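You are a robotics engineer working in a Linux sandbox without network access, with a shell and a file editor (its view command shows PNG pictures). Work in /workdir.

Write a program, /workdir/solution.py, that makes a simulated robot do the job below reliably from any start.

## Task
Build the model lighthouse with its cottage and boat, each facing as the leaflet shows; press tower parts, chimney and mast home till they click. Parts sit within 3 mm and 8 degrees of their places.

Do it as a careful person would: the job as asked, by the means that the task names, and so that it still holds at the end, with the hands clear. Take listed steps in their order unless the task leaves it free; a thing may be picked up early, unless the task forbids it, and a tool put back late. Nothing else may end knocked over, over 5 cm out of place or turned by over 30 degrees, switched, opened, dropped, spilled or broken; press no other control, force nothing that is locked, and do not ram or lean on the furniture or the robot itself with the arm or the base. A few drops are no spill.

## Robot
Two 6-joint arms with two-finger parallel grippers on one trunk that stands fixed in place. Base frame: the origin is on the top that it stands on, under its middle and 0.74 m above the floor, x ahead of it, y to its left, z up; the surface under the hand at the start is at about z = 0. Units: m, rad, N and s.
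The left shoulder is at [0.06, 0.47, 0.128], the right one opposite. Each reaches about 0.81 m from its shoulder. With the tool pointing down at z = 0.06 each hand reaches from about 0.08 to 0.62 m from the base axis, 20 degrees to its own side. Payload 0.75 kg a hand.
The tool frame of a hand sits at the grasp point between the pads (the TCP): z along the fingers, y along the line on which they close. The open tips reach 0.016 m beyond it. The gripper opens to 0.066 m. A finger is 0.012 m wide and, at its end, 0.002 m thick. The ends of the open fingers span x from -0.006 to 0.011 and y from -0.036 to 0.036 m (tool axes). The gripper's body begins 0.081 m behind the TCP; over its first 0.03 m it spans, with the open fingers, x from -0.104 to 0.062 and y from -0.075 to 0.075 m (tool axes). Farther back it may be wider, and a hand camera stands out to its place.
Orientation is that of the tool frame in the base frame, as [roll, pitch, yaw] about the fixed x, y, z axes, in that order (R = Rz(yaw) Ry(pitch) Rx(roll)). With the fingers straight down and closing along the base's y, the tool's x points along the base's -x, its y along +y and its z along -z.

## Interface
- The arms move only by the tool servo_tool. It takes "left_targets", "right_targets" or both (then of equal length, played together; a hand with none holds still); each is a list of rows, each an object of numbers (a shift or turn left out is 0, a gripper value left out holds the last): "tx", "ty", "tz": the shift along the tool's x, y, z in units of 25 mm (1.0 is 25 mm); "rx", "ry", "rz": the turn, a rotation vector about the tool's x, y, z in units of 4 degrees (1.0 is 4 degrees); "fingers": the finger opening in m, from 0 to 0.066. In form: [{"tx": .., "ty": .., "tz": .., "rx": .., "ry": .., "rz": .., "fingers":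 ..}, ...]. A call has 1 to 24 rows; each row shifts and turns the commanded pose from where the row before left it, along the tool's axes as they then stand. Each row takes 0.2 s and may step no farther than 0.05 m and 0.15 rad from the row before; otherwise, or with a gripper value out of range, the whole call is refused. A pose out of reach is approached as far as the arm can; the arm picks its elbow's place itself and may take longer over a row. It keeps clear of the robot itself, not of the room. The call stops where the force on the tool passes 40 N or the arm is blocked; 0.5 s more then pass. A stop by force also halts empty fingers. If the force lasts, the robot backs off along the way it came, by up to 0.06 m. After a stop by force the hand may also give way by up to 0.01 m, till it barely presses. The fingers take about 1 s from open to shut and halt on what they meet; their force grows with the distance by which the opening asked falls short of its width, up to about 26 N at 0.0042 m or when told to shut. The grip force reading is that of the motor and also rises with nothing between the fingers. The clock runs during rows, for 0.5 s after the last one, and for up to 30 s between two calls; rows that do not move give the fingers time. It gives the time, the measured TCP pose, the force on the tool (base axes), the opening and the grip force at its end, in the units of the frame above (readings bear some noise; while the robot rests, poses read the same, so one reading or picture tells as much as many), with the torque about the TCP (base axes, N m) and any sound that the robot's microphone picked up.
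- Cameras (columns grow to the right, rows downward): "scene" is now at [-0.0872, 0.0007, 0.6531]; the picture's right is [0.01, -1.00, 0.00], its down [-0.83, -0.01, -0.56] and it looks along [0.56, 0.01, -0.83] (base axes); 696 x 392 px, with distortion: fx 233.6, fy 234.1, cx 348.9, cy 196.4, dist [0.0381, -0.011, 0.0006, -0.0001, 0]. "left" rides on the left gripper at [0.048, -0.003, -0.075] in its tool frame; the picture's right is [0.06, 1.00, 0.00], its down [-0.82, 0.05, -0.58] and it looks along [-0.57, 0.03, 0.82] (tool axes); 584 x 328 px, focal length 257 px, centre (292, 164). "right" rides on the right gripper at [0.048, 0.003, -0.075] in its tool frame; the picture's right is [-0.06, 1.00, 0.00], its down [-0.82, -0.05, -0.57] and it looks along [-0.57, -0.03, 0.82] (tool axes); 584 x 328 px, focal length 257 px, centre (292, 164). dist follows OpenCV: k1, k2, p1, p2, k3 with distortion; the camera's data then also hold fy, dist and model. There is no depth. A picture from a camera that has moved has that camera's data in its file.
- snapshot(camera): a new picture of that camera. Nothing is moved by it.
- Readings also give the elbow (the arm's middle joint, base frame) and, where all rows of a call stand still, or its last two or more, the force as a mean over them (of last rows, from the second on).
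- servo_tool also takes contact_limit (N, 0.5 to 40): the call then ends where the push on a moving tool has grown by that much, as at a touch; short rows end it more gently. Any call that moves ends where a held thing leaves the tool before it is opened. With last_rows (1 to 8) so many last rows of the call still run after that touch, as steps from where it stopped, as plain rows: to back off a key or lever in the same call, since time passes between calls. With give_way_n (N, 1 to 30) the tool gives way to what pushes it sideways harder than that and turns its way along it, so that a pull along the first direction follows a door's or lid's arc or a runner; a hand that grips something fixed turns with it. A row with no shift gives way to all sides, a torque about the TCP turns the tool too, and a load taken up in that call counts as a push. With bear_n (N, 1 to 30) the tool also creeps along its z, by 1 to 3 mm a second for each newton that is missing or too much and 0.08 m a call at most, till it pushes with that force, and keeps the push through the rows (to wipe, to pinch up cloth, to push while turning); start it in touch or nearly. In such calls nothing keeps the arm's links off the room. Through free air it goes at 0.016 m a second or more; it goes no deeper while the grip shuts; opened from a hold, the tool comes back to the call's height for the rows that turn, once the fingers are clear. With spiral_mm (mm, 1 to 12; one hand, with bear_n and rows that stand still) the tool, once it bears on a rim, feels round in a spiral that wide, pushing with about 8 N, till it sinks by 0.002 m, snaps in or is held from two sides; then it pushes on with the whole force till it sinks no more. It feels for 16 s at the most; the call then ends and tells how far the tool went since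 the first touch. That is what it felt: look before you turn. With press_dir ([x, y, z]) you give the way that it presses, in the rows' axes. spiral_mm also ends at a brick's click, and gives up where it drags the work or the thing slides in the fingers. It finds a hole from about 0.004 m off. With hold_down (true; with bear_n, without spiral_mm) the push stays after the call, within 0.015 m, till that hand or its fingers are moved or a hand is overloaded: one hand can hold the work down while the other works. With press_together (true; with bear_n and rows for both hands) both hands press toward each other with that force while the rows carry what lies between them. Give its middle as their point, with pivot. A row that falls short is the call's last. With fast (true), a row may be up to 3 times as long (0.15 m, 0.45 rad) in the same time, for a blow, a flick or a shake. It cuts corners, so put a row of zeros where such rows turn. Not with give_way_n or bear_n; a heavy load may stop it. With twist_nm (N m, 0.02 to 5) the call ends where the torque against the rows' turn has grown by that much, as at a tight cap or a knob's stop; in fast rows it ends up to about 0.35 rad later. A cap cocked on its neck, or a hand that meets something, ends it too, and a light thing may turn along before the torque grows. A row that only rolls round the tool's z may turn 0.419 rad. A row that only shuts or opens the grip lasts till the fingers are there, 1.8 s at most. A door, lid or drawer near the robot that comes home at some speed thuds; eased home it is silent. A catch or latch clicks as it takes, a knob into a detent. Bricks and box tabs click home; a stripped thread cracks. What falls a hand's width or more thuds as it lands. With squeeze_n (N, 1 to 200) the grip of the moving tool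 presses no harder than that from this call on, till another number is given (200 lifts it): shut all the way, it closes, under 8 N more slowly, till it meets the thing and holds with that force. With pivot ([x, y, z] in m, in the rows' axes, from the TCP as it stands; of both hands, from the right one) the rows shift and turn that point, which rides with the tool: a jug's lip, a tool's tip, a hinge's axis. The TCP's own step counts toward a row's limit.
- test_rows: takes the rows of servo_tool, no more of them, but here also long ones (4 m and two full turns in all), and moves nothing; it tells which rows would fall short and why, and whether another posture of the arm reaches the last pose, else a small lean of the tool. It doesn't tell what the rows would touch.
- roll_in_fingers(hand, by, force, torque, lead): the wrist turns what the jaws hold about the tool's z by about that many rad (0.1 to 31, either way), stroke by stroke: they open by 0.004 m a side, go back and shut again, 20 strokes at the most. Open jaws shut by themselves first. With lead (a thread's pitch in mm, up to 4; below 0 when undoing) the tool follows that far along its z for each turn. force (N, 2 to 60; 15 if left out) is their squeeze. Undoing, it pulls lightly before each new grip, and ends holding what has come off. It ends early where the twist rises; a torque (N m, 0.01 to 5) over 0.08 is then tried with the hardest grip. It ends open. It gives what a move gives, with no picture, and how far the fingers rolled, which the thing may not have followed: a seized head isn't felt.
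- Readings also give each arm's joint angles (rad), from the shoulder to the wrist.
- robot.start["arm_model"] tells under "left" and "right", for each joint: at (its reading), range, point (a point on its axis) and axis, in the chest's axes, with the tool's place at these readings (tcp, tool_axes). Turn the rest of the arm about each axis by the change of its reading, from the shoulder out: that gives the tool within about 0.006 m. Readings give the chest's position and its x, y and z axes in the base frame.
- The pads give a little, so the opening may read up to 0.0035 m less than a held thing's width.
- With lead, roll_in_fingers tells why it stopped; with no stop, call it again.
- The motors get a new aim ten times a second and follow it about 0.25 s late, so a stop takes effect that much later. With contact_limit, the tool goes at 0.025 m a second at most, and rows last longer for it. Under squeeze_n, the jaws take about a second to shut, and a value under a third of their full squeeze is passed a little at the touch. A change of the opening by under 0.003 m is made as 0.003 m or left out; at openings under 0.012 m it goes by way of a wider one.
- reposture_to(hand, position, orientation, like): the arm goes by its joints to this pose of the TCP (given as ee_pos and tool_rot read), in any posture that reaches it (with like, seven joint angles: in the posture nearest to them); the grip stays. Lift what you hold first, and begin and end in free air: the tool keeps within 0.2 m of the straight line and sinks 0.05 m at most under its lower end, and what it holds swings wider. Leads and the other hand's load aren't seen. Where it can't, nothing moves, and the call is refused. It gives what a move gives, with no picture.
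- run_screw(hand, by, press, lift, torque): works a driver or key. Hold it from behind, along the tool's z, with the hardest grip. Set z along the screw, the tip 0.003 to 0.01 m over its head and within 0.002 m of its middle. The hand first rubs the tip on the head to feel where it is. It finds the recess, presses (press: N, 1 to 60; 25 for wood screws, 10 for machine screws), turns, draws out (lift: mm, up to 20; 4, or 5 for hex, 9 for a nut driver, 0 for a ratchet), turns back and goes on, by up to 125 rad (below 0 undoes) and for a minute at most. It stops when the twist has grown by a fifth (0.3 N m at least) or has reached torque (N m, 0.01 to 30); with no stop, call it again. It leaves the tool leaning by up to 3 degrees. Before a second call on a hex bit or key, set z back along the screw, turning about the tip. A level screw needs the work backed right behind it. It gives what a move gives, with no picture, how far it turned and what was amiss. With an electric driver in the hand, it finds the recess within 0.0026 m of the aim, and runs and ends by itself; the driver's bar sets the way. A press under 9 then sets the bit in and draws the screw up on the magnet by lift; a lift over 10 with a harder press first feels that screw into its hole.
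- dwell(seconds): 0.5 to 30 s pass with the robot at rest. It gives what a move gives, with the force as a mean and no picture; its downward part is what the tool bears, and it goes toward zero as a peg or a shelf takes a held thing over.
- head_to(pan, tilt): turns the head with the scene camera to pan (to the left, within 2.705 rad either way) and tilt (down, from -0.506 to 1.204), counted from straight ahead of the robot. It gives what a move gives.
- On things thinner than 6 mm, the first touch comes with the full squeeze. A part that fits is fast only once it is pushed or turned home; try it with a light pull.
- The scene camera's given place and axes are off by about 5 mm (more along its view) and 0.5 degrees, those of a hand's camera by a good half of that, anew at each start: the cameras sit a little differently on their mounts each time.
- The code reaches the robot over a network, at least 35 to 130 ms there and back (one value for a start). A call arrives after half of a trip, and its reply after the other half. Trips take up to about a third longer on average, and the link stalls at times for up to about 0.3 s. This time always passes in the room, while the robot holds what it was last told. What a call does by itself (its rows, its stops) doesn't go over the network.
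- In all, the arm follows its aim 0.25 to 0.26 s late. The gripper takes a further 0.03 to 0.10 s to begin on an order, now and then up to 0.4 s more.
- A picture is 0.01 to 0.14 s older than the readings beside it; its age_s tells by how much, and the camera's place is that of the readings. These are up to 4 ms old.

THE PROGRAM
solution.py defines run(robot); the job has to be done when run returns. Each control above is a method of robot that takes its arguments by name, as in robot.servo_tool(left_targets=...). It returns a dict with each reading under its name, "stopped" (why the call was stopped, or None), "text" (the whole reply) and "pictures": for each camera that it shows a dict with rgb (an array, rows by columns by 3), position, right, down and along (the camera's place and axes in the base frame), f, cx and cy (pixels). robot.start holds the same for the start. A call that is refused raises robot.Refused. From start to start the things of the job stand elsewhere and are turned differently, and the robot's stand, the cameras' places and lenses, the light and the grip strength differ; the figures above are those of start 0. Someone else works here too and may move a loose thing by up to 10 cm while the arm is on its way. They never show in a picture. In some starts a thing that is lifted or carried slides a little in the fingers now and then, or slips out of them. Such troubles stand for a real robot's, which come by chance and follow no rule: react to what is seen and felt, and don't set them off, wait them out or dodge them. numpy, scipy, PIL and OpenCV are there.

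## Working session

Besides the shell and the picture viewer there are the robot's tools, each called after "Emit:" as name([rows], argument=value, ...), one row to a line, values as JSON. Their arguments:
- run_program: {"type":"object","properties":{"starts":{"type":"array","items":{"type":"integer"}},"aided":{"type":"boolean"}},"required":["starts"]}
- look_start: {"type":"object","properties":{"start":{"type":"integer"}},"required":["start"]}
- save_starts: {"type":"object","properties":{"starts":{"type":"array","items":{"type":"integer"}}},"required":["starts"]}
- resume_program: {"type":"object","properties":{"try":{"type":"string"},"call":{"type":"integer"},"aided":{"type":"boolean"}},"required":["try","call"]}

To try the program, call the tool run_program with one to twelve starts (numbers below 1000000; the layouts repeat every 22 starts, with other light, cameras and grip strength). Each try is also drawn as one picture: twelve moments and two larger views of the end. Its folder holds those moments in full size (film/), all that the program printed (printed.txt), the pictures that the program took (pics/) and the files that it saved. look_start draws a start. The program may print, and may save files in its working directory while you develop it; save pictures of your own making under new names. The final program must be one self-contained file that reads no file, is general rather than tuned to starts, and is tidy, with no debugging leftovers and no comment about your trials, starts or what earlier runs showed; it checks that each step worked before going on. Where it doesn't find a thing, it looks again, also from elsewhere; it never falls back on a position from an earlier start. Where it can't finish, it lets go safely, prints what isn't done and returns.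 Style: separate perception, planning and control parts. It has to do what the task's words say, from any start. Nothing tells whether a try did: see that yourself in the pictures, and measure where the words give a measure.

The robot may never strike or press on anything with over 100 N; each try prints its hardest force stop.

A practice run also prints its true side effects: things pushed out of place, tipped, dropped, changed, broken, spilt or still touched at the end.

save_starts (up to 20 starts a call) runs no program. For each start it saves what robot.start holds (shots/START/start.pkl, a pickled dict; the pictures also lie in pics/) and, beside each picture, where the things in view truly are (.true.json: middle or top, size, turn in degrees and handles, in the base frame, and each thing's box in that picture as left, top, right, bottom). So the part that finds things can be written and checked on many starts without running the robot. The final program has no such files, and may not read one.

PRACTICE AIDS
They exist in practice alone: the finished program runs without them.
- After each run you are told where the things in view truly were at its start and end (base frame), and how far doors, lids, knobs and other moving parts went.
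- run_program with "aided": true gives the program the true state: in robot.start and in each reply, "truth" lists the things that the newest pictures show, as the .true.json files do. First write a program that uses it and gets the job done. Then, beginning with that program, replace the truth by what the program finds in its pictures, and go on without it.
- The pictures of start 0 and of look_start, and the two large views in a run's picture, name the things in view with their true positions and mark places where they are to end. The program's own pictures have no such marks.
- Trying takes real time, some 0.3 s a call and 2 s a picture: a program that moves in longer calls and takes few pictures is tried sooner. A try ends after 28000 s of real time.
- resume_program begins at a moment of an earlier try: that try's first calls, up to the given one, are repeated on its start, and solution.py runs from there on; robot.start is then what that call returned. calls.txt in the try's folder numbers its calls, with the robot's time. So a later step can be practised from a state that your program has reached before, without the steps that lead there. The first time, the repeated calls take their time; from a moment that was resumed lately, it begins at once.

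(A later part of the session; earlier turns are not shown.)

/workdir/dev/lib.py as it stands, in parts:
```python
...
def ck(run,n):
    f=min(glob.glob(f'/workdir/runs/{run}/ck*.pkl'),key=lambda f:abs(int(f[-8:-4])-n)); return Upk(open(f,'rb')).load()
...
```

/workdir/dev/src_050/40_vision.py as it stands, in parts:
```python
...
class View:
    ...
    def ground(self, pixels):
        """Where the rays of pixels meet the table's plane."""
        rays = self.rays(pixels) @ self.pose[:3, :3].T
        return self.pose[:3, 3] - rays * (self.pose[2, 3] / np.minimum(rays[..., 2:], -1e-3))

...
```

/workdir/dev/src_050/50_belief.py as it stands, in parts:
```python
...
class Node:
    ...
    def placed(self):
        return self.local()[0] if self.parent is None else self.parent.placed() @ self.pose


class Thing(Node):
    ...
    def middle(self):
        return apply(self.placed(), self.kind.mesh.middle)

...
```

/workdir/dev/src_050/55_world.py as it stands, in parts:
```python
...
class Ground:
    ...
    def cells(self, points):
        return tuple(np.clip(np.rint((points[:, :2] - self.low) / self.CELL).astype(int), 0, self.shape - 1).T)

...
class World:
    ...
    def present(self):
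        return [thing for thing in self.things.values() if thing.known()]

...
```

```bash
cd /workdir && cat > solution.py <<'EOF'
import numpy as np
def run(robot):
    def show(tag,r):
        T={t['name']:t for t in r.get('truth') or []}; t=next((v for k,v in T.items() if 'wide red' in k),None)
        print(tag,r['time'],'op',r['right_opening'],'f',r['right_finger_force'],r['right_ee_pos'],t and (t['centre'],t['tilt']),r.get('stopped'),r.get('heard'))
        return r
    for i in range(6):
        r=show(0,robot.servo_tool(right_targets=[{'fingers':0},{}]))
        if r['stopped']: break
        robot.servo_tool(right_targets=[{'fingers':0.0646},{}])
EOF
```

```text
(no output)
```

Emit:
resume_program(try="050_start169", call=132, aided=true)

```text
start 169: the program ran to its end; ended at 244 s after 1 calls; force stops 0; side effects: lh ring on the floor; picture: runs/052_start169/film.png
truly, at the start (base frame, m): model island middle [0.57, -0.06, 0.02], turned 90.0 degrees; model beacon middle [0.685, -0.344, 0.02], turned 87.0 degrees; model cottage middle [0.462, 0.169, 0.022], turned -70.0 degrees; cottage roof middle [0.471, 0.312, 0.023], turned -34.0 degrees; model fishing boat middle [0.574, 0.209, 0.018], turned -177.0 degrees; wheelhouse middle [0.492, 0.232, 0.014], turned -112.0 degrees; tower foot middle [0.495, -0.261, 0.028], turned 72.0 degrees; wide red tower ring middle [0.581, -0.421, 0.026], turned 87.0 degrees; wide white tower ring middle [0.685, -0.267, 0.026], turned 87.0 degrees; narrow red tower ring middle [0.581, -0.336, 0.026], turned 87.0 degrees; narrow white tower ring middle [0.681, -0.422, 0.026], turned 87.0 degrees; tower gallery middle [0.481, -0.416, 0.015], turned 87.0 degrees; lantern glass middle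 [0.486, -0.336, 0.023], turned 87.0 degrees; lantern dome middle [0.59, -0.257, 0.024], turned 87.0 degrees; model chimney middle [0.562, 0.079, 0.007], turned -42.0 degrees; model mast middle [0.69, 0.16, 0.036], turned 90.0 degrees
truly, at the end (base frame, m): model island middle [0.57, -0.06, 0.02], turned 90.0 degrees; model beacon middle [0.667, -0.334, 0.012], turned 54.0 degrees; model cottage middle [0.462, 0.169, 0.022], turned -70.0 degrees; cottage roof middle [0.471, 0.312, 0.023], turned -34.0 degrees; model fishing boat middle [0.574, 0.209, 0.018], turned -177.0 degrees; wheelhouse middle [0.492, 0.232, 0.014], turned -112.0 degrees; tower foot middle [0.551, -0.126, 0.054], turned 90.0 degrees; wide white tower ring middle [0.681, -0.283, 0.026], turned 86.0 degrees; narrow red tower ring middle [0.577, -0.35, 0.026], turned 86.0 degrees; narrow white tower ring middle [0.685, -0.438, 0.026], turned 64.0 degrees; tower gallery middle [0.476, -0.427, 0.015], turned 86.0 degrees; lantern glass middle [0.481, -0.348, 0.023], turned 86.0 degrees; lantern dome middle [0.586, -0.272, 0.024], turned 87.0 degrees; model chimney middle [0.562, 0.079, 0.007], turned -42.0 degrees; model mast middle [0.69, 0.16, 0.036], turned 90.0 degrees; first lighthouse tray middle [0.58, -0.358, 0.007], turned 86.0 degrees
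0 244.2 op 0.0 f 17.3 [0.5826, -0.4234, 0.0235] ([0.972, -0.373, -0.65], 104) stopped in row 2 (right hand): the held thing left the tool; the commanded pose is now the measured one thud
```

```bash
cd /workdir && cat > solution.py <<'EOF'
import numpy as np
def run(robot):
    rng=np.random.default_rng(0)
    def ring(r): return next((t for t in r.get('truth') or [] if 'wide red' in t['name']),None)
    y=0; x=0
    for name,rows,n in (('gentle',[{'fingers':0.055},{'fingers':0.0505},{'fingers':0.042},{}],120),('fast',[{'fingers':0},{}],200)):
        ops=[]; jumps=[]; last=np.array(ring(robot.start)['centre'])
        for i in range(n):
            r=robot.servo_tool(right_targets=rows); t=ring(r)
            if r['stopped'] or r['right_opening']<0.047 or t is None: print(name,i,'EJECTED',r['right_opening'],t and t['centre']); break
            ops.append(r['right_opening']); jumps.append(t['tilt'])
            y2=rng.uniform(-0.25,0.25)
            robot.servo_tool(right_targets=[{'fingers':0.0646},{'ty':np.clip(y2-y,-.3,.3)}]); y+=np.clip(y2-y,-.3,.3)
        print(name,len(ops),'op',np.percentile(ops,[0,50,100]),'tilt',max(jumps),'ring',t and t['centre'],r['right_ee_pos'],r['time'])
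        if len(ops)<n: break
EOF
```

```text
(no output)
```

Emit:
resume_program(try="050_start169", call=132, aided=true)

```text
start 169: the program ran to its end; ended at 322 s after 49 calls; force stops 0; side effects: lh tray l is still touched; lh ring is still touched; picture: runs/053_start169/film.png
truly, at the start (base frame, m): model island middle [0.57, -0.06, 0.02], turned 90.0 degrees; model beacon middle [0.685, -0.344, 0.02], turned 87.0 degrees; model cottage middle [0.462, 0.169, 0.022], turned -70.0 degrees; cottage roof middle [0.471, 0.312, 0.023], turned -34.0 degrees; model fishing boat middle [0.574, 0.209, 0.018], turned -177.0 degrees; wheelhouse middle [0.492, 0.232, 0.014], turned -112.0 degrees; tower foot middle [0.495, -0.261, 0.028], turned 72.0 degrees; wide red tower ring middle [0.581, -0.421, 0.026], turned 87.0 degrees; wide white tower ring middle [0.685, -0.267, 0.026], turned 87.0 degrees; narrow red tower ring middle [0.581, -0.336, 0.026], turned 87.0 degrees; narrow white tower ring middle [0.681, -0.422, 0.026], turned 87.0 degrees; tower gallery middle [0.481, -0.416, 0.015], turned 87.0 degrees; lantern glass middle [0.486, -0.336, 0.023], turned 87.0 degrees; lantern dome middle [0.59, -0.257, 0.024], turned 87.0 degrees; model chimney middle [0.562, 0.079, 0.007], turned -42.0 degrees; model mast middle [0.69, 0.16, 0.036], turned 90.0 degrees
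truly, at the end (base frame, m): model island middle [0.57, -0.06, 0.02], turned 90.0 degrees; model beacon middle [0.686, -0.344, 0.02], turned 87.0 degrees; model cottage middle [0.462, 0.169, 0.022], turned -70.0 degrees; cottage roof middle [0.471, 0.312, 0.023], turned -34.0 degrees; model fishing boat middle [0.574, 0.209, 0.018], turned -177.0 degrees; wheelhouse middle [0.492, 0.232, 0.014], turned -112.0 degrees; tower foot middle [0.551, -0.126, 0.054], turned 90.0 degrees; wide red tower ring middle [0.6, -0.418, 0.026], turned 61.0 degrees; wide white tower ring middle [0.685, -0.267, 0.026], turned 87.0 degrees; narrow red tower ring middle [0.581, -0.336, 0.026], turned 87.0 degrees; narrow white tower ring middle [0.681, -0.422, 0.026], turned 87.0 degrees; tower gallery middle [0.481, -0.415, 0.015], turned 87.0 degrees; lantern glass middle [0.486, -0.336, 0.023], turned 87.0 degrees; lantern dome middle [0.59, -0.256, 0.024], turned 87.0 degrees; model chimney middle [0.562, 0.079, 0.007], turned -42.0 degrees; model mast middle [0.69, 0.16, 0.036], turned 90.0 degrees
gentle 24 EJECTED 0.0449 [0.6, -0.418, 0.026]
gentle 24 op [0.0494 0.0499 0.0514] tilt 1 ring [0.6, -0.418, 0.026] [0.5804, -0.4227, 0.0215] 322.1
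```

```bash
cd /workdir && sed -n '/== 38 search/,/== 57/p' runs/050_start163/log.txt | grep -v travel | cut -c1-200; grep -E "^== .*(pick glass|examine glass|search|pick mast)" runs/050_start163/log.txt | cut -c1-120 | head -8; grep "look" runs/050_start163/log.txt | head -14 | cut -c1-220; python3 -c "
import cv2,numpy as np,glob
fs=sorted(glob.glob('runs/050_start163/v00*.jpg')); print([f[-8:-4] for f in fs])
a=[cv2.imread(f) for f in fs if 51<=int(f[-8:-4])<=57]
cv2.imwrite('pics/a.png',np.vstack(a[-2:]))"
```

```text
== 38 search ['glass']
  look 43 l ft 0.93 wheel 0.86 mast 0.87 boat 0.87 
  identified 
  look 47 l islan 0.91 ft 0.97 chimn 0.95 
  identified 
  look 51 l ft 0.96 roof 0.86 cotta 0.86 boat 0.72 
  identified glass 0.27
== 51 examine glass [0.731 0.343 0.019]
  look 54 l ft 0.97 
  recognised 0.41 True
  look 57 l ft 0.99 
  recognised 0.63 True
  examined True 
== 57 examine foot [ 0.426 -0.236  0.028]
== 38 search ['glass']
== 51 examine glass [0.731 0.343 0.019]
== 561 pick glass left pinch w58 lean 42 at [0.745 0.333 0.024] q [ 0.17  0.97  0.86  0.2   0.58 -0.3 ]
== 586 examine glass [0.768 0.343 0.013]
== 597 pick glass left pinch w55 lean 42 at [0.74  0.392 0.027] q [ 0.19  0.93  0.94 -0.45  0.6   0.65]
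== 626 examine glass [0.741 0.379 0.017]
== 632 examine glass [0.754 0.378 0.007]
== 638 pick glass left pinch w50 lean 42 at [0.741 0.353 0.027] q [ 0.22  0.93  0.92 -0.29  0.56  0.41]
  look 13 l islan 0.82 st 0.91 
  look 16 l islan 0.79 st 0.83 
  look 19 l ft 0.98 
  look 23 l ft 0.88 islan 0.86 st 0.88 
  look 28 r islan 0.83 ft 0.95 
  look 31 r islan 0.87 st 0.95 
  look 34 r st 0.90 
  look 38 r st 0.90 islan 0.90 ft 0.95 
  look 43 l ft 0.93 wheel 0.86 mast 0.87 boat 0.87 
  look 47 l islan 0.91 ft 0.97 chimn 0.95 
  look 51 l ft 0.96 roof 0.86 cotta 0.86 boat 0.72 
  look 54 l ft 0.97 
  look 57 l ft 0.99 
  look 62 r islan 0.81 st 0.90 dome 0.93 nrr 0.85 
['0013', '0016', '0019', '0023', '0028', '0031', '0034', '0038', '0043', '0047', '0051', '0054', '0057', '0062', '0066', '0071', '0075', '0078', '0082', '0087', '0095', '0098']
```

View /workdir/pics/a.png

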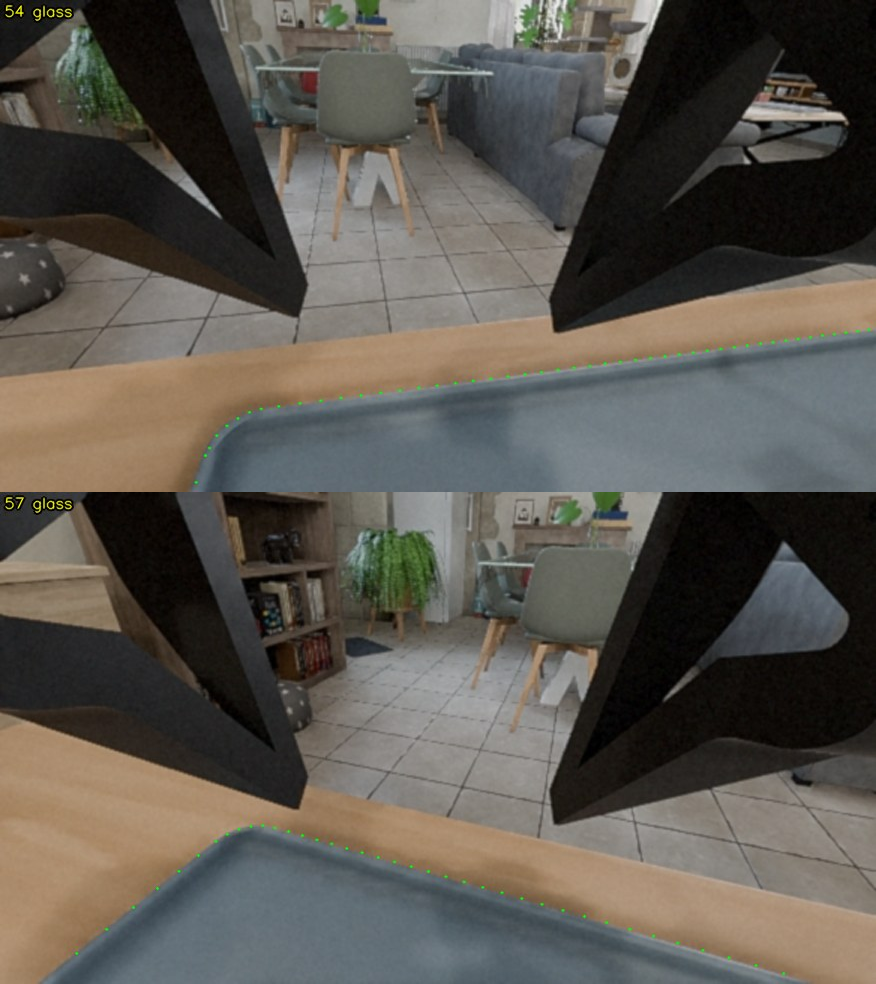

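```bash
cd /workdir && cat src/58_search.py
```

```text
# ======================================================================================
# Perception: finding things whose place isn't known
# ======================================================================================

@dataclass(eq=False)
class Guess:
    kind: Kind
    pose: np.ndarray
    score: float
    level: bool = True    # it lies on level ground

    def doubt(self, shift, angle):
        return resting_doubt(self.kind, self.pose, shift, angle) if self.level else spread(shift + MM, angle)


def resting_doubt(kind, pose, shift, angle):
    """The covariance of a pose on level ground."""
    spins = kind.round and abs(pose[2, 2]) > 0.99
    return spread((shift, shift, 0.4 * MM), (0.15 * DEG, 0.15 * DEG, 0.1 * DEG if spins else angle))


def orientations(kind, rest, step):
    """A resting pose turned all round, with the piece's middle over the origin."""
    rest = shifted(rest, -apply(rest, kind.mesh.middle) * (1, 1, 0))
    upright = abs(rest[2, 2]) > 0.99
    angles = [0] if kind.round and upright else np.arange(0, 360 / (kind.fold if upright else 1 + kind.reversible), step)
    return frame(rotation=turn(2, np.array(angles) * DEG)) @ rest


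def sampled(view, mask, seen, materials):
    """For points in a camera's frame: how much they look like the materials, and how much that counts."""
    index = np.clip(np.rint(view.project(seen)), 0, view.size - 1).astype(int)
    weight = mask[index[..., 1], index[..., 0]] / np.maximum(norm(seen), 0.2) ** 2
    return view.likeness()[materials, index[..., 1], index[..., 0]], weight


def paint_scores(views, masks, mesh, pose, places):
    """How well the colours agree with a body in this pose, shifted to each of the places."""
    points, normals, paint = mesh.scatter(60)
    points, normals = apply(pose, points), normals @ pose[:3, :3].T
    total, weight = np.zeros(len(places)), np.full(len(places), 8.0)
    for view, mask in zip(views, masks):
        seen = apply(inverse(view.pose), places)[:, None] + points @ view.pose[:3, :3]
        likeness, shown = sampled(view, mask, seen, paint)
        shown *= np.maximum(-(unit(seen) * (normals @ view.pose[:3, :3])).sum(-1), 0)
        total += (shown * likeness).sum(1)
        weight += shown.sum(1)
    return total / weight


def blob_scores(views, masks, mesh, middles):
    """How much a small body's main colours show at these points, and how much around them."""
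    main = np.flatnonzero(np.bincount(mesh.paint, mesh.areas) > 0.2 * mesh.areas.sum())
    ring = turn(2, np.arange(6) * 60 * DEG)[:, 0] * (1.2 * mesh.radius + 3 * MM)
    totals, weights = np.zeros((2, len(middles))), np.ones((2, len(middles)))
    for view, mask in zip(views, masks):
        seen = apply(inverse(view.pose), middles)
        likeness, shown = sampled(view, mask, seen, main[:, None])
        totals[0] += likeness.max(0) * shown
        weights[0] += shown
        some = np.flatnonzero(shown)
        likeness, shown = sampled(view, mask, seen[some, None] + ring, main[:, None, None])
        totals[1, some] += (likeness.max(0) * shown).sum(1)
        weights[1, some] += shown.sum(1)
    return totals / weights


def colour_peaks(world, views, masks, kind, poses, allowed, count):
    """The places on the ground where the colours suit a piece best, each as a score and the poses that suit it."""
    mesh, small = kind.mesh, not kind.large
    places = ground_grid(np.clip(mesh.radius / 8, 2.5 * MM, 20 * MM))
    places = places[allowed(places)]
    around = np.zeros(len(places))
    if small:
        places[:, 2] = world.floor(places)
        within, around = blob_scores(views, masks, mesh, places + apply(poses[0], mesh.middle))
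        order = np.argsort(around - within)[:1200]
        order = order[within[order] - around[order] > 0.1]
        places, around = places[order], around[order]
    if not len(places):
        return []
    scores, peaks = np.array([paint_scores(views, masks, mesh, pose, places) for pose in poses]) - 0.7 * around, []
    while len(peaks) < count and scores.max() > 0.15:
        near = norm(places - places[scores.max(0).argmax()]) < 0.8 * mesh.radius + 5 * MM
        local = np.where(near, scores, 0)
        best = [index for index in np.argsort(-local.max(1))[:8 if small else None] if local[index].max() > 0.75 * local.max()]
        peaks.append((local.max(), [shifted(poses[index], places[local[index].argmax()]) for index in best]))
        scores[:, near] = 0
    return peaks


def appraise(world, views, kind, poses, level):
    """Fits a piece from rough poses at one place, and judges it by edges and colours in all views."""
    others, mesh = world.bodies(), kind.mesh
    outlines = [(view, view.outline([(mesh, poses[0])] + others)) for view in views]
    weights = {view: outline.share ** 2 * np.sqrt(len(outline.points) * outline.gap)
               for view, outline in outlines if outline is not None and outline.share > 0.25}
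    ranked = sorted(weights, key=weights.get, reverse=True)[:3]
    guesses = [Guess(kind, pose, 0.0, level) for pose in poses]
    for rank, view in enumerate(ranked):
        for guess in guesses:
            bodies = [(mesh, guess.pose)] + others
            outline = view.outline(bodies)
            doubt = guess.doubt(3 * MM, 3 * DEG) if rank else guess.doubt(3 * MM + mesh.radius / 10, 9 * DEG)
            fit = None if outline is None else register(view, bodies, doubt, outline)
            if fit is not None:
                merit = fit.quality * np.sqrt(colour_match(view, [(mesh, fit.pose)] + others))
                guess.score += merit * weights[view] / sum(weights[view] for view in ranked)
                guess.pose = guess.pose if rank else fit.pose
        guesses = sorted(guesses, key=lambda guess: -guess.score)[:3]
    return guesses[0]


def guess_places(world, views, kind, resting, allowed, count=3, level=True):
    """The best few explanations of the views by a piece in one of these resting poses. A lost one may lie on the model."""
    def guesses_on(grounds, allowed, most):
        known = [apply(thing.placed(), thing.kind.mesh.hull) for thing in world.present() if thing.kind.name not in grounds]
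        masks = [view.usable & ~view.cover(known) for view in views]
        peaks = [peak for rest in resting for peak in colour_peaks(world, views, masks, kind, orientations(kind, rest, 20), allowed, count)]
        return [appraise(world, views, kind, poses, level) for _, poses in sorted(peaks, key=lambda peak: -peak[0])[:most]]

    if kind.on and kind.name in world.things:
        guesses = guesses_on(["tray", "island"], lambda places: allowed(places) & ~built_over(world, places), 14)
        guesses += guesses_on(["tray", "island", *(thing.name for thing in world.fitted())],
                              lambda places: allowed(places) & built_over(world, places), 5)
        guesses = [guess for guess in guesses if built_over(world, apply(guess.pose, kind.mesh.scatter(60)[0])).mean() < 0.2]
    else:
        guesses = guesses_on(["tray"], allowed, 14)
    if kind.large:    # a fit across a large thing can agree with two or three of its sides
        variants = [frame((x, y, 0), turn(2, angle)) for x in (0, -0.025, 0.025) for y in (0, -0.025, 0.025) for angle in (0, np.pi / 2)]
        guesses = [appraise(world, views, kind, [guess.pose @ variant], level) for guess in guesses for variant in variants]
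    return sorted(guesses, key=lambda guess: -guess.score)


def built_over(world, points):
    """Whether points lie in or under fitted pieces."""
    return world.floor(points) > np.maximum(points[:, 2] + 4 * MM, (ROCK_TOP + 1) * MM)


def footprint(kind, pose):
    return cv2.convexHull(apply(pose, kind.mesh.hull)[:, :2].astype("f4") / MM)


def taken(world, kind, pose):
    """Whether a known thing of a piece's own sort stands on the ground that the piece would take up."""
    own = footprint(kind, pose)
    others = [footprint(thing.kind, thing.placed()) for thing in world.present()
              if thing.parent is None and (thing.kind.large if kind.large else thing.kind.on)]
    return any(cv2.intersectConvexConvex(own, other)[0] > (0.06 if kind.large else 0.3) * min(cv2.contourArea(own), cv2.contourArea(other))
               for other in others)


def first_rests(kind):
    """How a piece is laid out at first: upright, and one that tips easily also on its side."""
    return [shifted(rests(kind)[0], UP * 3 * MM * (kind.stand == "holder"))] + rests(kind)[1:] * (kind.name == "chimney")


def nearest_rest(kind, pose):
    """The resting pose that has the same side down as this pose."""
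    return max(rests(kind), key=lambda rest: -abs(rest[2, 2] - pose[2, 2]) if kind.round else rest[2, :3] @ pose[2, :3])


def grounded(world, kind, pose):
    """The pose nearest to this one in which a piece rests on the ground."""
    spins = turn(2, np.arange(0, 360, 2 if kind.lathed else 360 // kind.fold) * DEG)
    ups = np.vstack([rest[2, :3] @ spins * (1, 1, sign) for rest in rests(kind) for sign in (1, -1)[:1 + kind.reversible]])
    rotation = Rotation.align_vectors(UP, pose[:3, :3] @ ups[(ups @ pose[2, :3]).argmax()])[0].as_matrix() @ pose[:3, :3]
    middle = apply(pose, kind.mesh.middle)
    height = world.floor(middle[None])[0] - (kind.mesh.hull @ rotation[2]).min()
    return frame(np.r_[(middle - rotation @ kind.mesh.middle)[:2], height], rotation)


def enter(world, guess):
    return world.put(guess.kind.name, guess.kind, guess.pose, guess.doubt(2 * MM, 5 * DEG), world.things["island"])


def identify(world, views, resting, allowed, thresholds):
    """Enters the missing pieces that the views show, the clearest first. Gives them with their scores."""
    scores = {}
    for least in thresholds:
        guesses = [guess for kind in PARTS if not world.knows(kind.name)
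                   for guess in guess_places(world, views, kind, resting(kind), lambda places: allowed(kind, places))]
        for guess in sorted(guesses, key=lambda guess: -guess.score):
            if guess.score > least and not world.knows(guess.kind.name) and not taken(world, guess.kind, guess.pose):
                thing = world.things.get(guess.kind.name)
                if thing is not None and norm(thing.middle() - apply(guess.pose, guess.kind.mesh.middle)) < 0.01:
                    thing.faintest *= 0.6    # it had only been overlooked
                scores[enter(world, guess)] = guess.score
    return scores


def recognise(world, views, thing, place):
    """Settles from close views how a piece lies at a place, trying the likely ways first. It is lost if it isn't there."""
    kind, thing.lost = thing.kind, True
    ways = [(first_rests(kind), True, -0.02), (rests(kind), True, 0.04), (tumbles(kind), False, 0.05)]
    best = appraise(world, views, kind, [grounded(world, kind, thing.placed())], True)
    for resting, level, lead in ways if len(views) > 1 else ways[:1]:
        guesses = guess_places(world, views, kind, resting, lambda places: norm((places - place)[:, :2]) < 0.03, 2, level)
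        if guesses and guesses[0].score > best.score + lead:
            best = guesses[0]
        if best.score > 0.68:
            break
    if best.score > (0.38 if best.level else 0.44):
        enter(world, best)
    return best.score


def reconsider(world, views, thing):
    """Tries whether the views are better explained by a piece that stands askew at its place."""
    kind, seat, lost, thing.lost = thing.kind, world.own_seat(thing), thing.lost, True
    steps = [np.r_[UP * height * MM, turn(2, azimuth * DEG)[:, 0] * 18 * DEG]
             for height in (kind.depth / 2, kind.depth) for azimuth in range(0, 360, 45)]
    askew = appraise(world, views, kind, [nudge(seat, step) for step in steps], False)
    if askew.score > max(appraise(world, views, kind, [thing.placed()], True).score + 0.08, 0.4):
        world.reseat(thing, 0, spread(1.5 * MM, 3 * DEG))
        thing.pose, lost = inverse(thing.parent.placed()) @ askew.pose, False
    thing.lost = lost


def reconsider_held(world, shot, thing, pivot):
    """Tries whether a shot is better explained by a piece that has slid far in the fingers, or turned far between their tips."""
    kind, pose, tool, thing.lost = thing.kind, thing.placed(), thing.parent.placed(), True
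    poses = [nudge(frame(pivot), np.r_[0, 0, 0, tool[:3, 1] * angle * DEG]) @ shifted(pose, UP * height * MM - pivot)
             for angle in (0, -20, 20, -40, 40) for height in (0, 9, -9, -18, -27)]
    slipped = appraise(world, [shot.view], kind, poses, False)
    score = shot.qualities[thing.name] * np.sqrt(colour_match(shot.view, [(kind.mesh, pose)] + world.bodies()))
    thing.lost = False
    if slipped.score > max(score + 0.2, 0.5):
        thing.pose = inverse(tool) @ slipped.pose
        world.loosen(thing, spread(1.5 * MM, 3 * DEG))
        world.sight(shot, thing)


def facings(world, views, thing):
    """The poses in which a piece shows much the same outline, and how well the colours in the views suit each."""
    kind, pose, others = thing.kind, thing.placed(), world.bodies(thing)
    poses = pose @ frame(rotation=turn(2, np.arange(kind.facings) * 2 * np.pi / kind.facings))
    scores = np.zeros(len(poses))
    for view in views:
        grids = [interior(view, [(kind.mesh, pose)] + others, 800) for pose in poses[[0, len(poses) // 2]]]
        pixels = np.vstack([grid[0] for grid in grids])
        if len(pixels) > 20:
            odds = np.array([likelihood(view.lookup(view.tones(), pixels), material) for material in range(len(MATERIALS))])
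            odds[0] = odds[:3].max(0)
            odds = np.log(odds / odds[[0, *np.unique(kind.mesh.paint)]].max(0) + 0.02)
            paints = np.array([view.cast([(kind.mesh, pose)], pixels)[2] for pose in poses])
            scores += odds[paints, np.arange(len(pixels))].sum(1) * grids[0][2] / 2
    return poses, scores - scores.max()
```

```bash
cd /workdir && cat src/80_scout.py; sed -n 140,260p src/55_world.py
```

```text
# ======================================================================================
# Control: looking around
# ======================================================================================

HEAD_POSES = ((0, 0.9), (0.3, 0.75), (-0.3, 0.75), (0, 1.15), (0, 0.55))    # pan and tilt
SEARCH_PLACES = ((0.62, 0.25), (0.65, 0.05), (0.42, 0.3), (0.38, 0.05), (0.42, -0.3), (0.62, -0.3), (0.65, -0.1),
                 (0.5, 0.5), (0.25, 0.2), (0.25, -0.2), (0.5, -0.5))
STANDINGS = ((0.2, spread(1.5 * MM, 3 * DEG)), (1, spread(3 * MM, 7 * DEG)), (1, spread(6 * MM, 18 * DEG)))    # share of the peg's height, doubt
FACING_EVIDENCE = 800    # in pixels times log odds
PARKED = np.array([0.0, -0.25, 1.55, 0, 1.3, 0])


def oblique_and_new(target, shots, slant=35 * DEG, fronts=np.zeros((1, 3))):
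    """Rates lines of sight: best are those at a slant, well apart from the earlier shots' and against the fronts."""
    earlier = np.reshape([shot.sight(target) for shot in shots], (-1, 3))

    def merit(sights):
        apart = np.arccos(np.clip(sights @ earlier.T, -1, 1)).min(1, initial=1.2)
        return 3 * apart - ((np.arccos(-sights[:, 2]) - slant) / (18 * DEG)) ** 2 + 9 * np.maximum(-sights @ fronts.T, 0).mean(1)
    return merit


class Scout:
    """Takes the cameras where they are needed, and keeps the world up to date."""

    def __init__(self, robot, world, arms):
        self.robot, self.world, self.arms = robot, world, arms
        self.blanks = {kind: [] for kind in PARTS}    # places where a close look didn't find a part

    def park(self, side):
        if np.abs(self.arms[side].tool.joints - PARKED).max() > 0.15:
            self.arms[side].travel(PARKED)

    def call(self, side):
        """Gives an arm the table to itself."""
        if not self.world.held(OTHER[side]):
            self.park(OTHER[side])
        return self.arms[side]

    def overview(self, pan, tilt):
        self.world.hear(self.robot.head_to(pan=pan, tilt=tilt))
        return View(self.world.hear(self.robot.snapshot(camera="scene"))["pictures"]["scene"])

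    def spot(self, view, kind, names, allowed):
        """Looks for large things of one kind in a picture of the whole table."""
        world = self.world
        for guess in [] if all(map(world.knows, names)) else guess_places(world, [view], kind, [np.eye(4)], allowed, len(names) + 1):
            wanted = [name for name in names if not world.knows(name)]
            if wanted and guess.score > 0.38 and not taken(world, kind, guess.pose):
                world.put(wanted[0], kind, guess.pose, resting_doubt(kind, guess.pose, 10 * MM, 1.5 * DEG))
        return all(map(world.knows, names))

    def survey_table(self):
        """Finds the leaflet's stand, gets the arms out of the picture, and finds the island, the trays and any clutter."""
        world = self.world
        for pose in HEAD_POSES:
            if world.knows("leaflet") or self.spot(self.overview(*pose), KINDS["leaflet"], ["leaflet"], lambda places: places[:, 0] < 0.45):
                break
        for side in SIDES:
            self.park(side)
        for pose in HEAD_POSES:
            view = self.overview(*pose)
            if self.spot(view, KINDS["island"], ["island"], in_workspace):
                world.ground.survey(view, world.present(), world.things["island"].middle())
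                complete = self.spot(view, KINDS["tray"], ["first tray", "second tray"], lambda places: world.ground.firm(places, 0.08))
                world.ground.survey(view, world.present(), world.things["island"].middle())
                if complete:
                    return
        if not world.knows("island"):
            raise Trouble("the island isn't to be seen")

    def look(self, arm, things, shifted=()):
        """Takes a picture and fits things in it, in this order; shifted tells how far some may have been shifted."""
        shot = arm.shoot()
        for thing in dict.fromkeys(things):
            self.world.sight(shot, thing, dict(shifted).get(thing))
        return shot

    def visit(self, sides, target, distance, merit):
        """Takes a hand's camera to a view of a target; gives the arm, or None."""
        plan = plan_view(self.world, [side for side in sides if not self.world.held(side)], target, distance, merit)
        if plan is None:
            return None
        arm = self.call(plan[0])
        if self.world.openings[arm.side] < WIDE_OPEN - 0.004:
            arm.grip(WIDE_OPEN)
        with suppress(Trouble):
            arm.travel(plan[1])
            return arm
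        return None

    def survey_kit(self):
        """Looks at the island and the trays with both hands, which also shows where the hands truly are."""
        self.find_fixtures()
        fixtures, shots = [thing for thing in self.world.present() if thing.kind.name in ("island", "tray")], []
        for side in SIDES:
            for thing in fixtures:
                if thing.kind.name == "island" or thing.placed()[1, 3] * SHOULDER[side][1] > 0:
                    target, earlier = thing.placed()[:3, 3], []
                    for _ in range(2):
                        arm = self.visit([side], target, 0.16 + 0.85 * thing.kind.mesh.radius, oblique_and_new(target, earlier))
                        if arm is not None:
                            earlier.append(self.look(arm, [thing] + [other for other in fixtures if other is not thing]))
                    shots += earlier
        for thing in fixtures:
            thing.lost = not any(shot.qualities.get(thing.name, 0) > 0.6 for shot in shots)
            if thing.lost:
                raise Trouble(f"the {thing.name} isn't where it seemed to be")
        return shots

    def landmarks(self, place, but=None):
        """The known things around a place by which a camera can tell where it is, the island first."""
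        things = [thing for thing in self.world.near(place, 0.13) if thing is not but and thing.kind.name != "leaflet"]
        return [self.world.things["island"]] + things[:7]

    def audit(self, shot):
        """Gives the things that matter which a shot should show, but doesn't. Loose ones are lost, fitted ones suspect."""
        gone = [thing for thing in shot.absent
                if (thing.kind.on or thing.kind.large) and (thing.parent is None or (thing.home and not thing.kind.clicks))]
        for thing in gone:
            thing.lost, thing.suspect, thing.home = not thing.home, thing.home, False
        return gone

    def possible(self, kind, places):
        """Whether a part is worth looking for at these places."""
        blanks = np.reshape(self.blanks[kind], (-1, 1, 3))
        reach = np.min([norm((places - SHOULDER[side])[:, :2]) for side in SIDES], 0)
        return self.world.ground.firm(places, 0) & (reach > 0.22) & (norm((places - blanks)[..., :2]) > 0.02).all(0)

    def take_stock(self):
        """Finds all parts; those that aren't clear from afar get a closer look."""
        world = self.world
        for thing, score in identify(world, world.views(self.survey_kit()), first_rests, self.possible, (0.55, 0.4)).items():
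            if score < 0.55:
                self.examine(thing)
        self.search(first_rests)
        for thing in world.present():
            if thing.kind.stand and thing.upright():
                place = thing.placed()[:3, 3] * (1, 1, 0)
                world.put(thing.kind.stand, KINDS[thing.kind.stand], frame(place + UP * world.floor(place[None])), spread(MM, DEG), thing)

    def examine(self, thing):
        """Looks at a loose piece from close by till it is clear how it lies and faces, or that it isn't there."""
        world, kind, shots, fronts, place = self.world, thing.kind, [], np.zeros((1, 3)), thing.middle()
        thing.faced = False
        for _ in range(6):
            arm = self.visit(SIDES, place, 0.15, oblique_and_new(place, shots, 40 * DEG, fronts))
            if arm is None:
                break
            shots.append(self.look(arm, self.landmarks(place, thing)))
            if len(shots) <= 2:
                score = recognise(world, world.views(shots), thing, place)
                if thing.lost or (len(shots) == 1 and (score < 0.6 or not thing.upright())):
                    continue
            elif thing.lost:
                break
            if kind.facings > 1 and thing.upright():
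                poses, scores = facings(world, world.views(shots), thing)
                likely = poses[scores > -FACING_EVIDENCE]
                thing.pose, fronts = poses[scores.argmax()], -likely[:, :3, 1]
                thing.faced = (likely[:, :3, 0] @ thing.pose[:3, 0]).min() > np.cos(12 * DEG)
            if (world.sight(shots[-1], thing) or 0) > GOOD_FIT and (thing.faced or kind.facings == 1 or not thing.upright()):
                break
        thing.lost |= not shots
        thing.examined = not thing.lost
        if thing.lost:
            self.blanks[kind].append(place)

    def inspect(self, thing):
        """Looks from two sides how a piece stands at its place. It is lost if it isn't there."""
        world, shots, place = self.world, [], self.world.own_seat(thing)[:3, 3]
        if world.clicked(thing):
            return world.reseat(thing, 0, STANDINGS[0][1])
        thing.lost, thing.suspect, thing.home = True, False, False
        for _ in range(2):
            arm = self.visit(SIDES, place, 0.17, oblique_and_new(place, shots, 60 * DEG))
            if arm is None:
                break
            shots.append(self.look(arm, self.landmarks(place)))
            for height, doubt in STANDINGS if thing.lost else ():
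                world.reseat(thing, height * thing.kind.depth * MM, doubt)
                thing.lost = (world.sight(shots[-1], thing) or 0) < GOOD_FIT
                if not thing.lost:
                    break
            else:
                world.sight(shots[-1], thing) if thing.known() else None
        if any(shot.qualities.get(thing.name, 1) < SURE_FIT for shot in shots):
            reconsider(world, world.views(shots), thing)
        thing.examined = not thing.lost

    def accept(self, thing):
        """Enters that a piece sits in its place."""
        world, support = self.world, self.world.things[thing.kind.on]
        play = (0.15 * DEG, 0.15 * DEG, 1.5 * DEG) if thing.kind.clicks else (0.3 * DEG, 0.3 * DEG, 3 * DEG)
        world.belief.measure(thing, support, world.own_seat(thing), np.linalg.inv(spread(0.3 * MM, play)))
        thing.home, thing.suspect = True, False

    def review(self):
        """Looks again at the pieces that no click holds. Those that have left their places become suspect."""
        world = self.world
        for root in [kind for kind in PARTS if kind.on == "island" and not kind.clicks]:
            things = [thing for thing in world.fitted() if stack(thing.kind)[0] is root and not thing.kind.clicks]
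            place = things[-1].middle()
            arm = self.visit(SIDES, place, 0.19, oblique_and_new(place, [], 50 * DEG))
            if arm is not None:
                shot = self.look(arm, self.landmarks(place) + things, dict.fromkeys(things, STANDINGS[1][1]))
                for thing in things:
                    if thing in shot.absent or not world.sits(thing):
                        thing.home, thing.suspect = False, True

    def search(self, resting):
        """Looks for the missing parts: around the places where they were last seen, and then all over the table."""
        world, shots, lasts, visits = self.world, [], {}, Counter()
        places = [np.array([x, y, 0]) for x, y in SEARCH_PLACES]
        while places:
            missing = [kind for kind in PARTS if not world.knows(kind.name)]
            if not missing:
                return
            for kind in missing:
                if kind.name in world.things and not self.blanks[kind]:
                    lasts.setdefault(kind, world.things[kind.name].middle() * (1, 1, 0))
            kind = min(missing, key=lambda kind: visits[kind] + 3 * (kind not in lasts))
            places.sort(key=lambda place: norm(place - lasts.get(kind, place)))
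            target = lasts[kind] if kind in lasts and visits[kind] < 3 else places.pop(0)
            visits[kind] += 1
            arm = self.visit(SIDES, target, 0.26, oblique_and_new(target, shots[-2:], 25 * DEG))
            if arm is not None:
                shots.append(self.look(arm, self.landmarks(target)))
                self.audit(shots[-1])
                self.find_fixtures()
                thresholds = (0.5, 0.2) if len(shots) > 1 else (0.6,)
                for thing in identify(world, world.views(shots[-2:]), resting, self.possible, thresholds):
                    self.examine(thing)

    def find_fixtures(self):
        """Finds the island and the trays again if any of them has been moved."""
        moved = [thing for thing in self.world.things.values() if thing.lost and thing.kind.large]
        if moved:
            self.survey_table()
        for thing in moved:
            target, shots = thing.middle(), []
            for _ in range(2 * thing.known()):
                arm = self.visit(SIDES, target, 0.3, oblique_and_new(target, shots))
                if arm is not None:
                    shots.append(self.look(arm, [thing] + self.landmarks(target)))
            if not thing.known():
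                del self.world.things[thing.name]

    def find_missing(self):
        self.find_fixtures()
        for _ in range(2):
            self.blanks = {kind: [] for kind in PARTS}
            self.search(rests)
        for kind in PARTS:
            if not self.world.knows(kind.name):
                raise GiveUp(f"the {kind.name} isn't to be found")
        """Where a piece belongs."""
        return self.things[kind.on].placed() @ frame(np.array(kind.seat) * MM)

    def own_seat(self, thing):
        """Of the poses in which a piece sits in its place, the one nearest to how it is turned now."""
        kind = thing.kind
        seats = self.seat(kind) @ frame(rotation=turn(2, np.arange(0, 360, 1 if kind.round else 360 / kind.fold) * DEG))
        if kind.reversible:
            seats = np.r_[seats, seats @ frame(2 * kind.mesh.middle, turn(1, np.pi))]
        return seats[(seats[:, :3, :3] * thing.placed()[:3, :3]).sum((1, 2)).argmax()]

    def misfit(self, thing):
        """How far the lower end of a piece is from its place, and how far the piece is tilted and turned."""
        place, seat = self.seat(thing.kind)[:3, 3], self.own_seat(thing)
        return np.r_[apply(thing.placed() @ inverse(seat), place) - place, difference(thing.placed(), seat)[3:]]

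    def sits(self, thing, height=2.6 * MM, tilt=6 * DEG):
        """Whether a piece is on its peg, no more than so high over its place and so much tilted."""
        miss = self.misfit(thing)
        return norm(miss[:2]) < 2.8 * MM and miss[2] < height and norm(miss[3:5]) < tilt and abs(miss[5]) < 7.5 * DEG

    def on_peg(self, thing):
        return self.sits(thing, (thing.kind.depth - 2) * MM) or self.sits(thing, (thing.kind.depth - 4) * MM, 16 * DEG)

    def reseat(self, thing, height, covariance):
        """Supposes a piece to be at a height over its place."""
        support = self.things[thing.kind.on]
        thing.pose, thing.parent = inverse(support.placed()) @ shifted(self.own_seat(thing), UP * height), support
        thing.lost = False
        self.belief.reset(thing.slots, covariance)

    def floor(self, points):
        """The height of the table, tray, island or fitted piece under points."""
        heights = np.zeros(len(points))
        for thing in self.present():
            base = sum(kind.seat[2] for kind in stack(thing.kind)) * MM
            for pose, half, radius in thing.kind.solids if thing.home or thing.kind.name in ("tray", "island") else ():
                if half[:2].min() > (0.006 if thing.home else 0.02):
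                    outside = np.abs(apply(inverse(thing.placed() @ pose), points)[:, :2]) - half[:2]
                    heights = np.maximum(heights, (base + pose[2, 3] + half[2]) * (norm(np.maximum(outside + radius, 0)) <= radius))
        return heights

    def bodies(self, without=None):
        return [(thing.kind.mesh, thing.placed()) for thing in self.present() if thing is not without]

    def take(self, picture, side):
        """Makes a shot of a hand camera's picture, with the fingers masked."""
        view, tool = View(picture, self.casts[side]), self.tools[side]
        joints = backward(side, view.pose @ inverse(self.mounts[side]))
        if np.abs(joints - tool.joints).max() < 0.05:
            tool.note(joints)
        view.pose = self.cameras[side].placed()
        view.usable &= ~view.cover([apply(tool.placed(), cloud) for cloud in finger_hulls(self.openings[side])], 2)
        return Shot(view, side, tool.joints)

    def views(self, shots):
        """The views of shots, placed by what is now known about the arms."""
        for shot in shots:
            shot.view.pose = self.tools[shot.side].at(shot.joints) @ self.cameras[shot.side].pose
        return [shot.view for shot in shots]

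    def match(self, view, camera, thing, slack=0):
        """Fits a thing in a view. Gives None if it is out of sight."""
        pose, matrix = self.belief.relative(thing, camera)
        bodies = [(thing.kind.mesh, pose)] + self.bodies(thing)
        outline = view.outline(bodies)
        length = 0 if outline is None else len(outline.points) * outline.gap
        if length < 30 or (length < 150 and outline.share < 0.2):
            return None
        held = thing.parent is camera.parent    # the looks at a held piece share their errors, and the hand shades it
        prior = matrix @ self.belief.covariance @ matrix.T + (1 + 2 * held) * view.bias(thing.kind.mesh, pose, outline) + slack
        fit = register(view, bodies, prior, outline)
        if fit is None:
            return None
        colours = 1 if held else colour_match(view, [(thing.kind.mesh, fit.pose)] + bodies[1:]) / 0.45
        found = Match(matrix, prior, difference(fit.pose, pose), fit.information,
                      fit.quality * np.clip(colours, 0.6 * thing.kind.mesh.pale, 1), outline.share)
        if surprise(found.step, prior) > 30:
            found.quality = 0.0
        return found

    def sight(self, shot, thing, slack=None):
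        """Fits a thing in a shot and learns from it; slack is how far it may have been shifted since it was last seen.

        Gives the quality of the fit, or None if the thing is out of sight.
        """
        view, camera = shot.view, self.cameras[shot.side]
        view.pose = camera.placed()
        found = self.match(view, camera, thing)
        if found is None:
            return None
        freer = None if slack is None else self.match(view, camera, thing, slack)
        if freer and surprise(freer.step, found.prior) > 14:
            steady = thing.parent is camera.parent and found.quality > thing.clarity - 0.06
            lead = 0.2 if steady and surprise(freer.step - found.step, found.prior) > 14 else -0.03
            if freer.quality > max(found.quality + lead, GOOD_FIT):
                self.loosen(thing, slack)
                found = self.match(view, camera, thing) or found
        if found.quality > GOOD_FIT:
            self.belief.absorb(found.matrix, found.prior, found.step, found.information)
            view.pose, thing.clarity = camera.placed(), found.quality
        shot.qualities[thing.name] = found.quality
        if found.quality < thing.faintest and found.share > 0.45:
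            shot.absent.append(thing)
        return found.quality


@dataclass
class Match:
    matrix: np.ndarray          # how the thing's pose, judged from the camera, depends on the state
    prior: np.ndarray
    step: np.ndarray            # from the expected pose to the one that fits
    information: np.ndarray
    quality: float
    share: float                # how much of the thing's edges is in sight


MOUNT_DOUBT = spread(1.6 * MM, 0.25 * DEG)
```

```bash
cd /workdir && python3 -c "
import cv2,numpy as np,glob
a=[cv2.imread('runs/050_start163/v%04d.jpg'%n) for n in (34,38)]
cv2.imwrite('pics/a.png',np.vstack(a))"; grep -m1 identified runs/050_start163/log.txt; for d in runs/04[26]* runs/050*; do grep -m1 identified $d/log.txt | grep -o "glass [0-9.]*" | cut -c7- ; done | tr '\n' ' '; for f in t47 t53 t65; do echo "--- $f"; head -12 dev/$f.py | cut -c1-220; done
```

```text
  identified wwr 0.85 nwr 0.85 foot 0.84 roof 0.80 chimney 0.79 dome 0.78 nrr 0.78 gallery 0.76 wrr 0.76 wheelhouse 0.74 mast 0.69 boat 0.67 beacon 0.61 cottage 0.76
0.64 0.61 0.68 0.76 0.73 0.73 0.77 0.74 0.52 0.77 0.85 0.63 0.64 0.58 0.71 0.73 0.57 0.69 0.64 0.61 0.57 0.60 0.57 0.87 0.67 0.73 0.69 0.71 0.60 0.70 0.58 0.55 0.85 0.60 0.61 --- t47
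"""truth of some things per call. usage: t47.py run a b name..."""
exec(open('/workdir/dev/lib.py').read())
run,a,b=sys.argv[1],int(sys.argv[2]),int(sys.argv[3]); base=int(os.environ.get('BASE',0))
start,L=__import__('ll').load_log(run); L=[l for l in L if l[2] is not None]; last=None
for i in range(a,b+1):
    r=L[i-1-base][2]; T={TRUE.get(t['name']):t for t in r.get('truth') or []}
    s=' | '.join('%s %d %d z%d-%d /%d @%d'%(n[:5],*(np.array(T[n]['centre'][:2])*1e3).round(),*(np.array(T[n]['foot_top_z'])*1e3).round(),T[n]['tilt'],T[n]['yaw']) for n in sys.argv[4:] if n in T)
    if s!=last: print(i,s,r.get('heard') or '')
    last=s
--- t53
exec(open('/workdir/dev/lib.py').read())
# t53 run n n n : overlay pictures side by side
run=sys.argv[1]; F=sorted(glob.glob(f'/workdir/runs/{run}/v*.jpg'))
def get(n):
    global run,F
    if ':' in n: run,n=n.split(':'); F=sorted(glob.glob(f'/workdir/runs/{run}/v*.jpg'))
    im=cv2.imread(min(F,key=lambda f:abs(int(f[-8:-4])-int(n)))); return im if os.environ.get('FULL') else im[90:,208:668]
sheet([get(n) for n in sys.argv[2:]],2 if os.environ.get('FULL') else 3)
--- t65
"""replays logged replies from a checkpoint through the present code till the calls differ. t65 run ck ncalls"""
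import sys,os,glob
os.makedirs('/tmp/rp',exist_ok=True); os.chdir('/tmp/rp'); [os.remove(f) for f in glob.glob('*.jpg')]
for _f in sorted(glob.glob('/workdir/src/*.py')): exec(compile(open(_f).read(),_f,'exec'))
from ll import load_log
run_,c,cnt=sys.argv[1],int(sys.argv[2]),int(sys.argv[3]); ST,LL=load_log(run_); LL=[l for l in LL if l[2] is not None]
RESUME=(run_,c); CAP=c+cnt
def FIX(job):
    if not hasattr(job.world,'casts'):
        C=job.world.casts={s:[] for s in SIDES}
        for n,k,r in LL[:c]:
            if n=='snapshot' and k['camera'] in C and len(C[k['camera']])<25: View(r['pictures'][k['camera']],C[k['camera']]).tones()
```

View /workdir/pics/a.png

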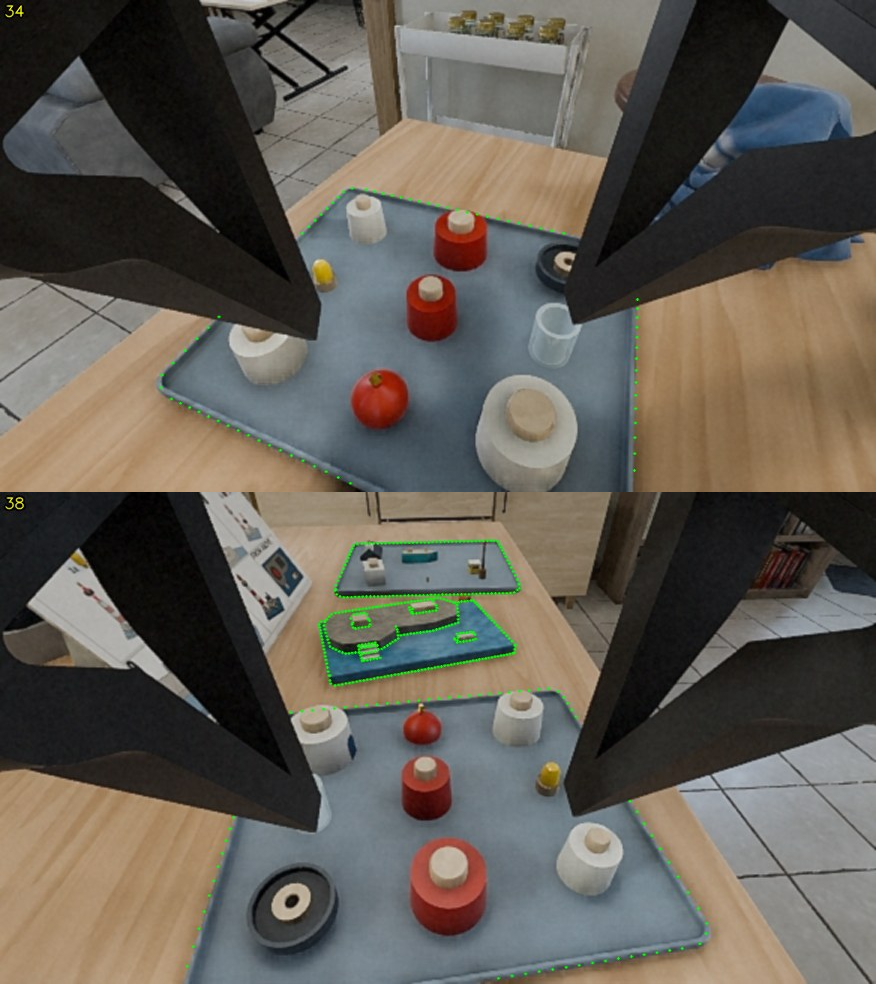

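```bash
cd /workdir && cat > solution.py <<'EOF'
import numpy as np
from scipy.spatial.transform import Rotation
def run(robot):
    rng=np.random.default_rng(0)
    def ring(r): return next((t for t in r.get('truth') or [] if 'wide red' in t['name']),None)
    R=Rotation.from_euler('xyz',robot.start['right_tool_rot']).as_matrix(); c0=np.array(ring(robot.start)['centre']); at=np.zeros(3)
    for name,rows,n in (('gentle',[{'fingers':0.055},{'fingers':0.0505},{'fingers':0.046},{'fingers':0},{}],100),('fast',[{'fingers':0},{}],200)):
        ops=[]; jumps=[]; last=c0
        for i in range(n):
            r=robot.servo_tool(right_targets=rows); t=ring(r)
            if r['stopped'] or r['right_opening']<0.047 or t is None: print(name,i,'EJECTED',r['right_opening'],t and t['centre']); break
            ops.append(r['right_opening']); c=np.array(t['centre']); jumps.append(abs(c[0]-last[0])); last=c
            want=np.array([0.8*(c[0]-c0[0])+rng.uniform(-.002,.002),rng.uniform(-.002,.002),0]); d=R.T@(want-at)/.025; at=want
            robot.servo_tool(right_targets=[{'fingers':0.0646},dict(zip(('tx','ty','tz'),d.tolist()))])
        print(name,len(ops),'op',np.percentile(ops,[0,50,100]),'jump',np.percentile(jumps,[50,90,100]),'ring',t and t['centre'],r['right_ee_pos'],r['time'])
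        if len(ops)<n: break
EOF
cd dev; export OMP_NUM_THREADS=1 OPENBLAS_NUM_THREADS=1; cat > /tmp/a.py <<'EOF'
exec(open('/workdir/dev/lib.py').read())
w=ck('050_start163',57).world; g=w.ground
print(g.inland[g.cells(np.array([(0.731,0.343),(0.745,0.333),(0.768,0.343),(0.741,0.379)]))].round(3), w.things['glass'].middle().round(3),w.things['glass'].placed()[2,2])
out=[]
for d in sorted(glob.glob('/workdir/runs/04[26]*')+glob.glob('/workdir/runs/050*')):
    try: w=ck(d.split('/')[-1],40).world
    except Exception as e: continue
    P=[t for t in w.present() if t.kind.on]; v=w.ground.inland[w.ground.cells(np.array([t.middle() for t in P]))]; out.append('%.0f'%(v.min()/MM))
print(' '.join(out))
EOF
python3 /tmp/a.py; sed -n '/^def colour_match/,/^def /p;/^def register/,/^def /p' ../src/40_vision.py
```

```text
[ 0.003 -0.012 -0.037 -0.007] [0.751 0.325 0.013] 0.006884298503947632
107 72 29 104 103 111 75 99 114 104 88 97 87 41 112 94 109 77 57 106 88 53 76 49 102 41 108 95 100 -17 62 80 -1 95 88 68
def colour_match(view, bodies):
    pixels, paint, _ = interior(view, bodies)
    index = np.clip(np.rint(pixels), 0, view.size - 1).astype(int)
    return view.likeness()[paint, index[:, 1], index[:, 0]].astype(float).sum() / (len(paint) + 1)


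def refine(view, bodies, expected, prior, reaches=(5, 3.5, 2.5, 2)):
def register(view, bodies, prior, outline):
    """Fits the first body, searching as widely as the prior asks."""
    mesh, expected = bodies[0]
    matrix = view.sensitivity(expected, outline)
    doubt = np.sqrt(np.percentile((matrix @ prior * matrix).sum(1), 90))
    if doubt < 1.8:
        return refine(view, bodies, expected, prior)
    moves = np.array([view.sensitivity(expected, outline, axis) for axis in np.eye(2)])
    root = np.linalg.cholesky(prior)
    _, sizes, modes = np.linalg.svd((moves - moves.mean(1, keepdims=True)).reshape(-1, 6) @ root, full_matrices=False)
    counts = np.minimum(np.rint(sizes[:2] / np.sqrt(len(matrix)) / 1.5), 4).astype(int)
    trials = []
    for a in np.linspace(-2, 2, 2 * counts[0] + 1) * (counts[0] > 0):
        for b in np.linspace(-2, 2, 2 * counts[1] + 1) * (counts[1] > 0):
            if a * a + b * b < 6:
                pose = nudge(expected, root @ (a * modes[0] + b * modes[1]))
                trials.append(slide(view, pose, outline, prior, int(min(3.5 * doubt + 2, 70))))
    trials.sort(key=lambda trial: -trial[0])
    fits = [refine(view, [(mesh, pose)] + list(bodies[1:]), expected, prior) for _, pose in trials[:3] + [(0, expected)]]
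    return max(filter(None, fits), key=lambda fit: fit.quality - 0.01 * surprise(difference(fit.pose, expected), prior), default=None)
```

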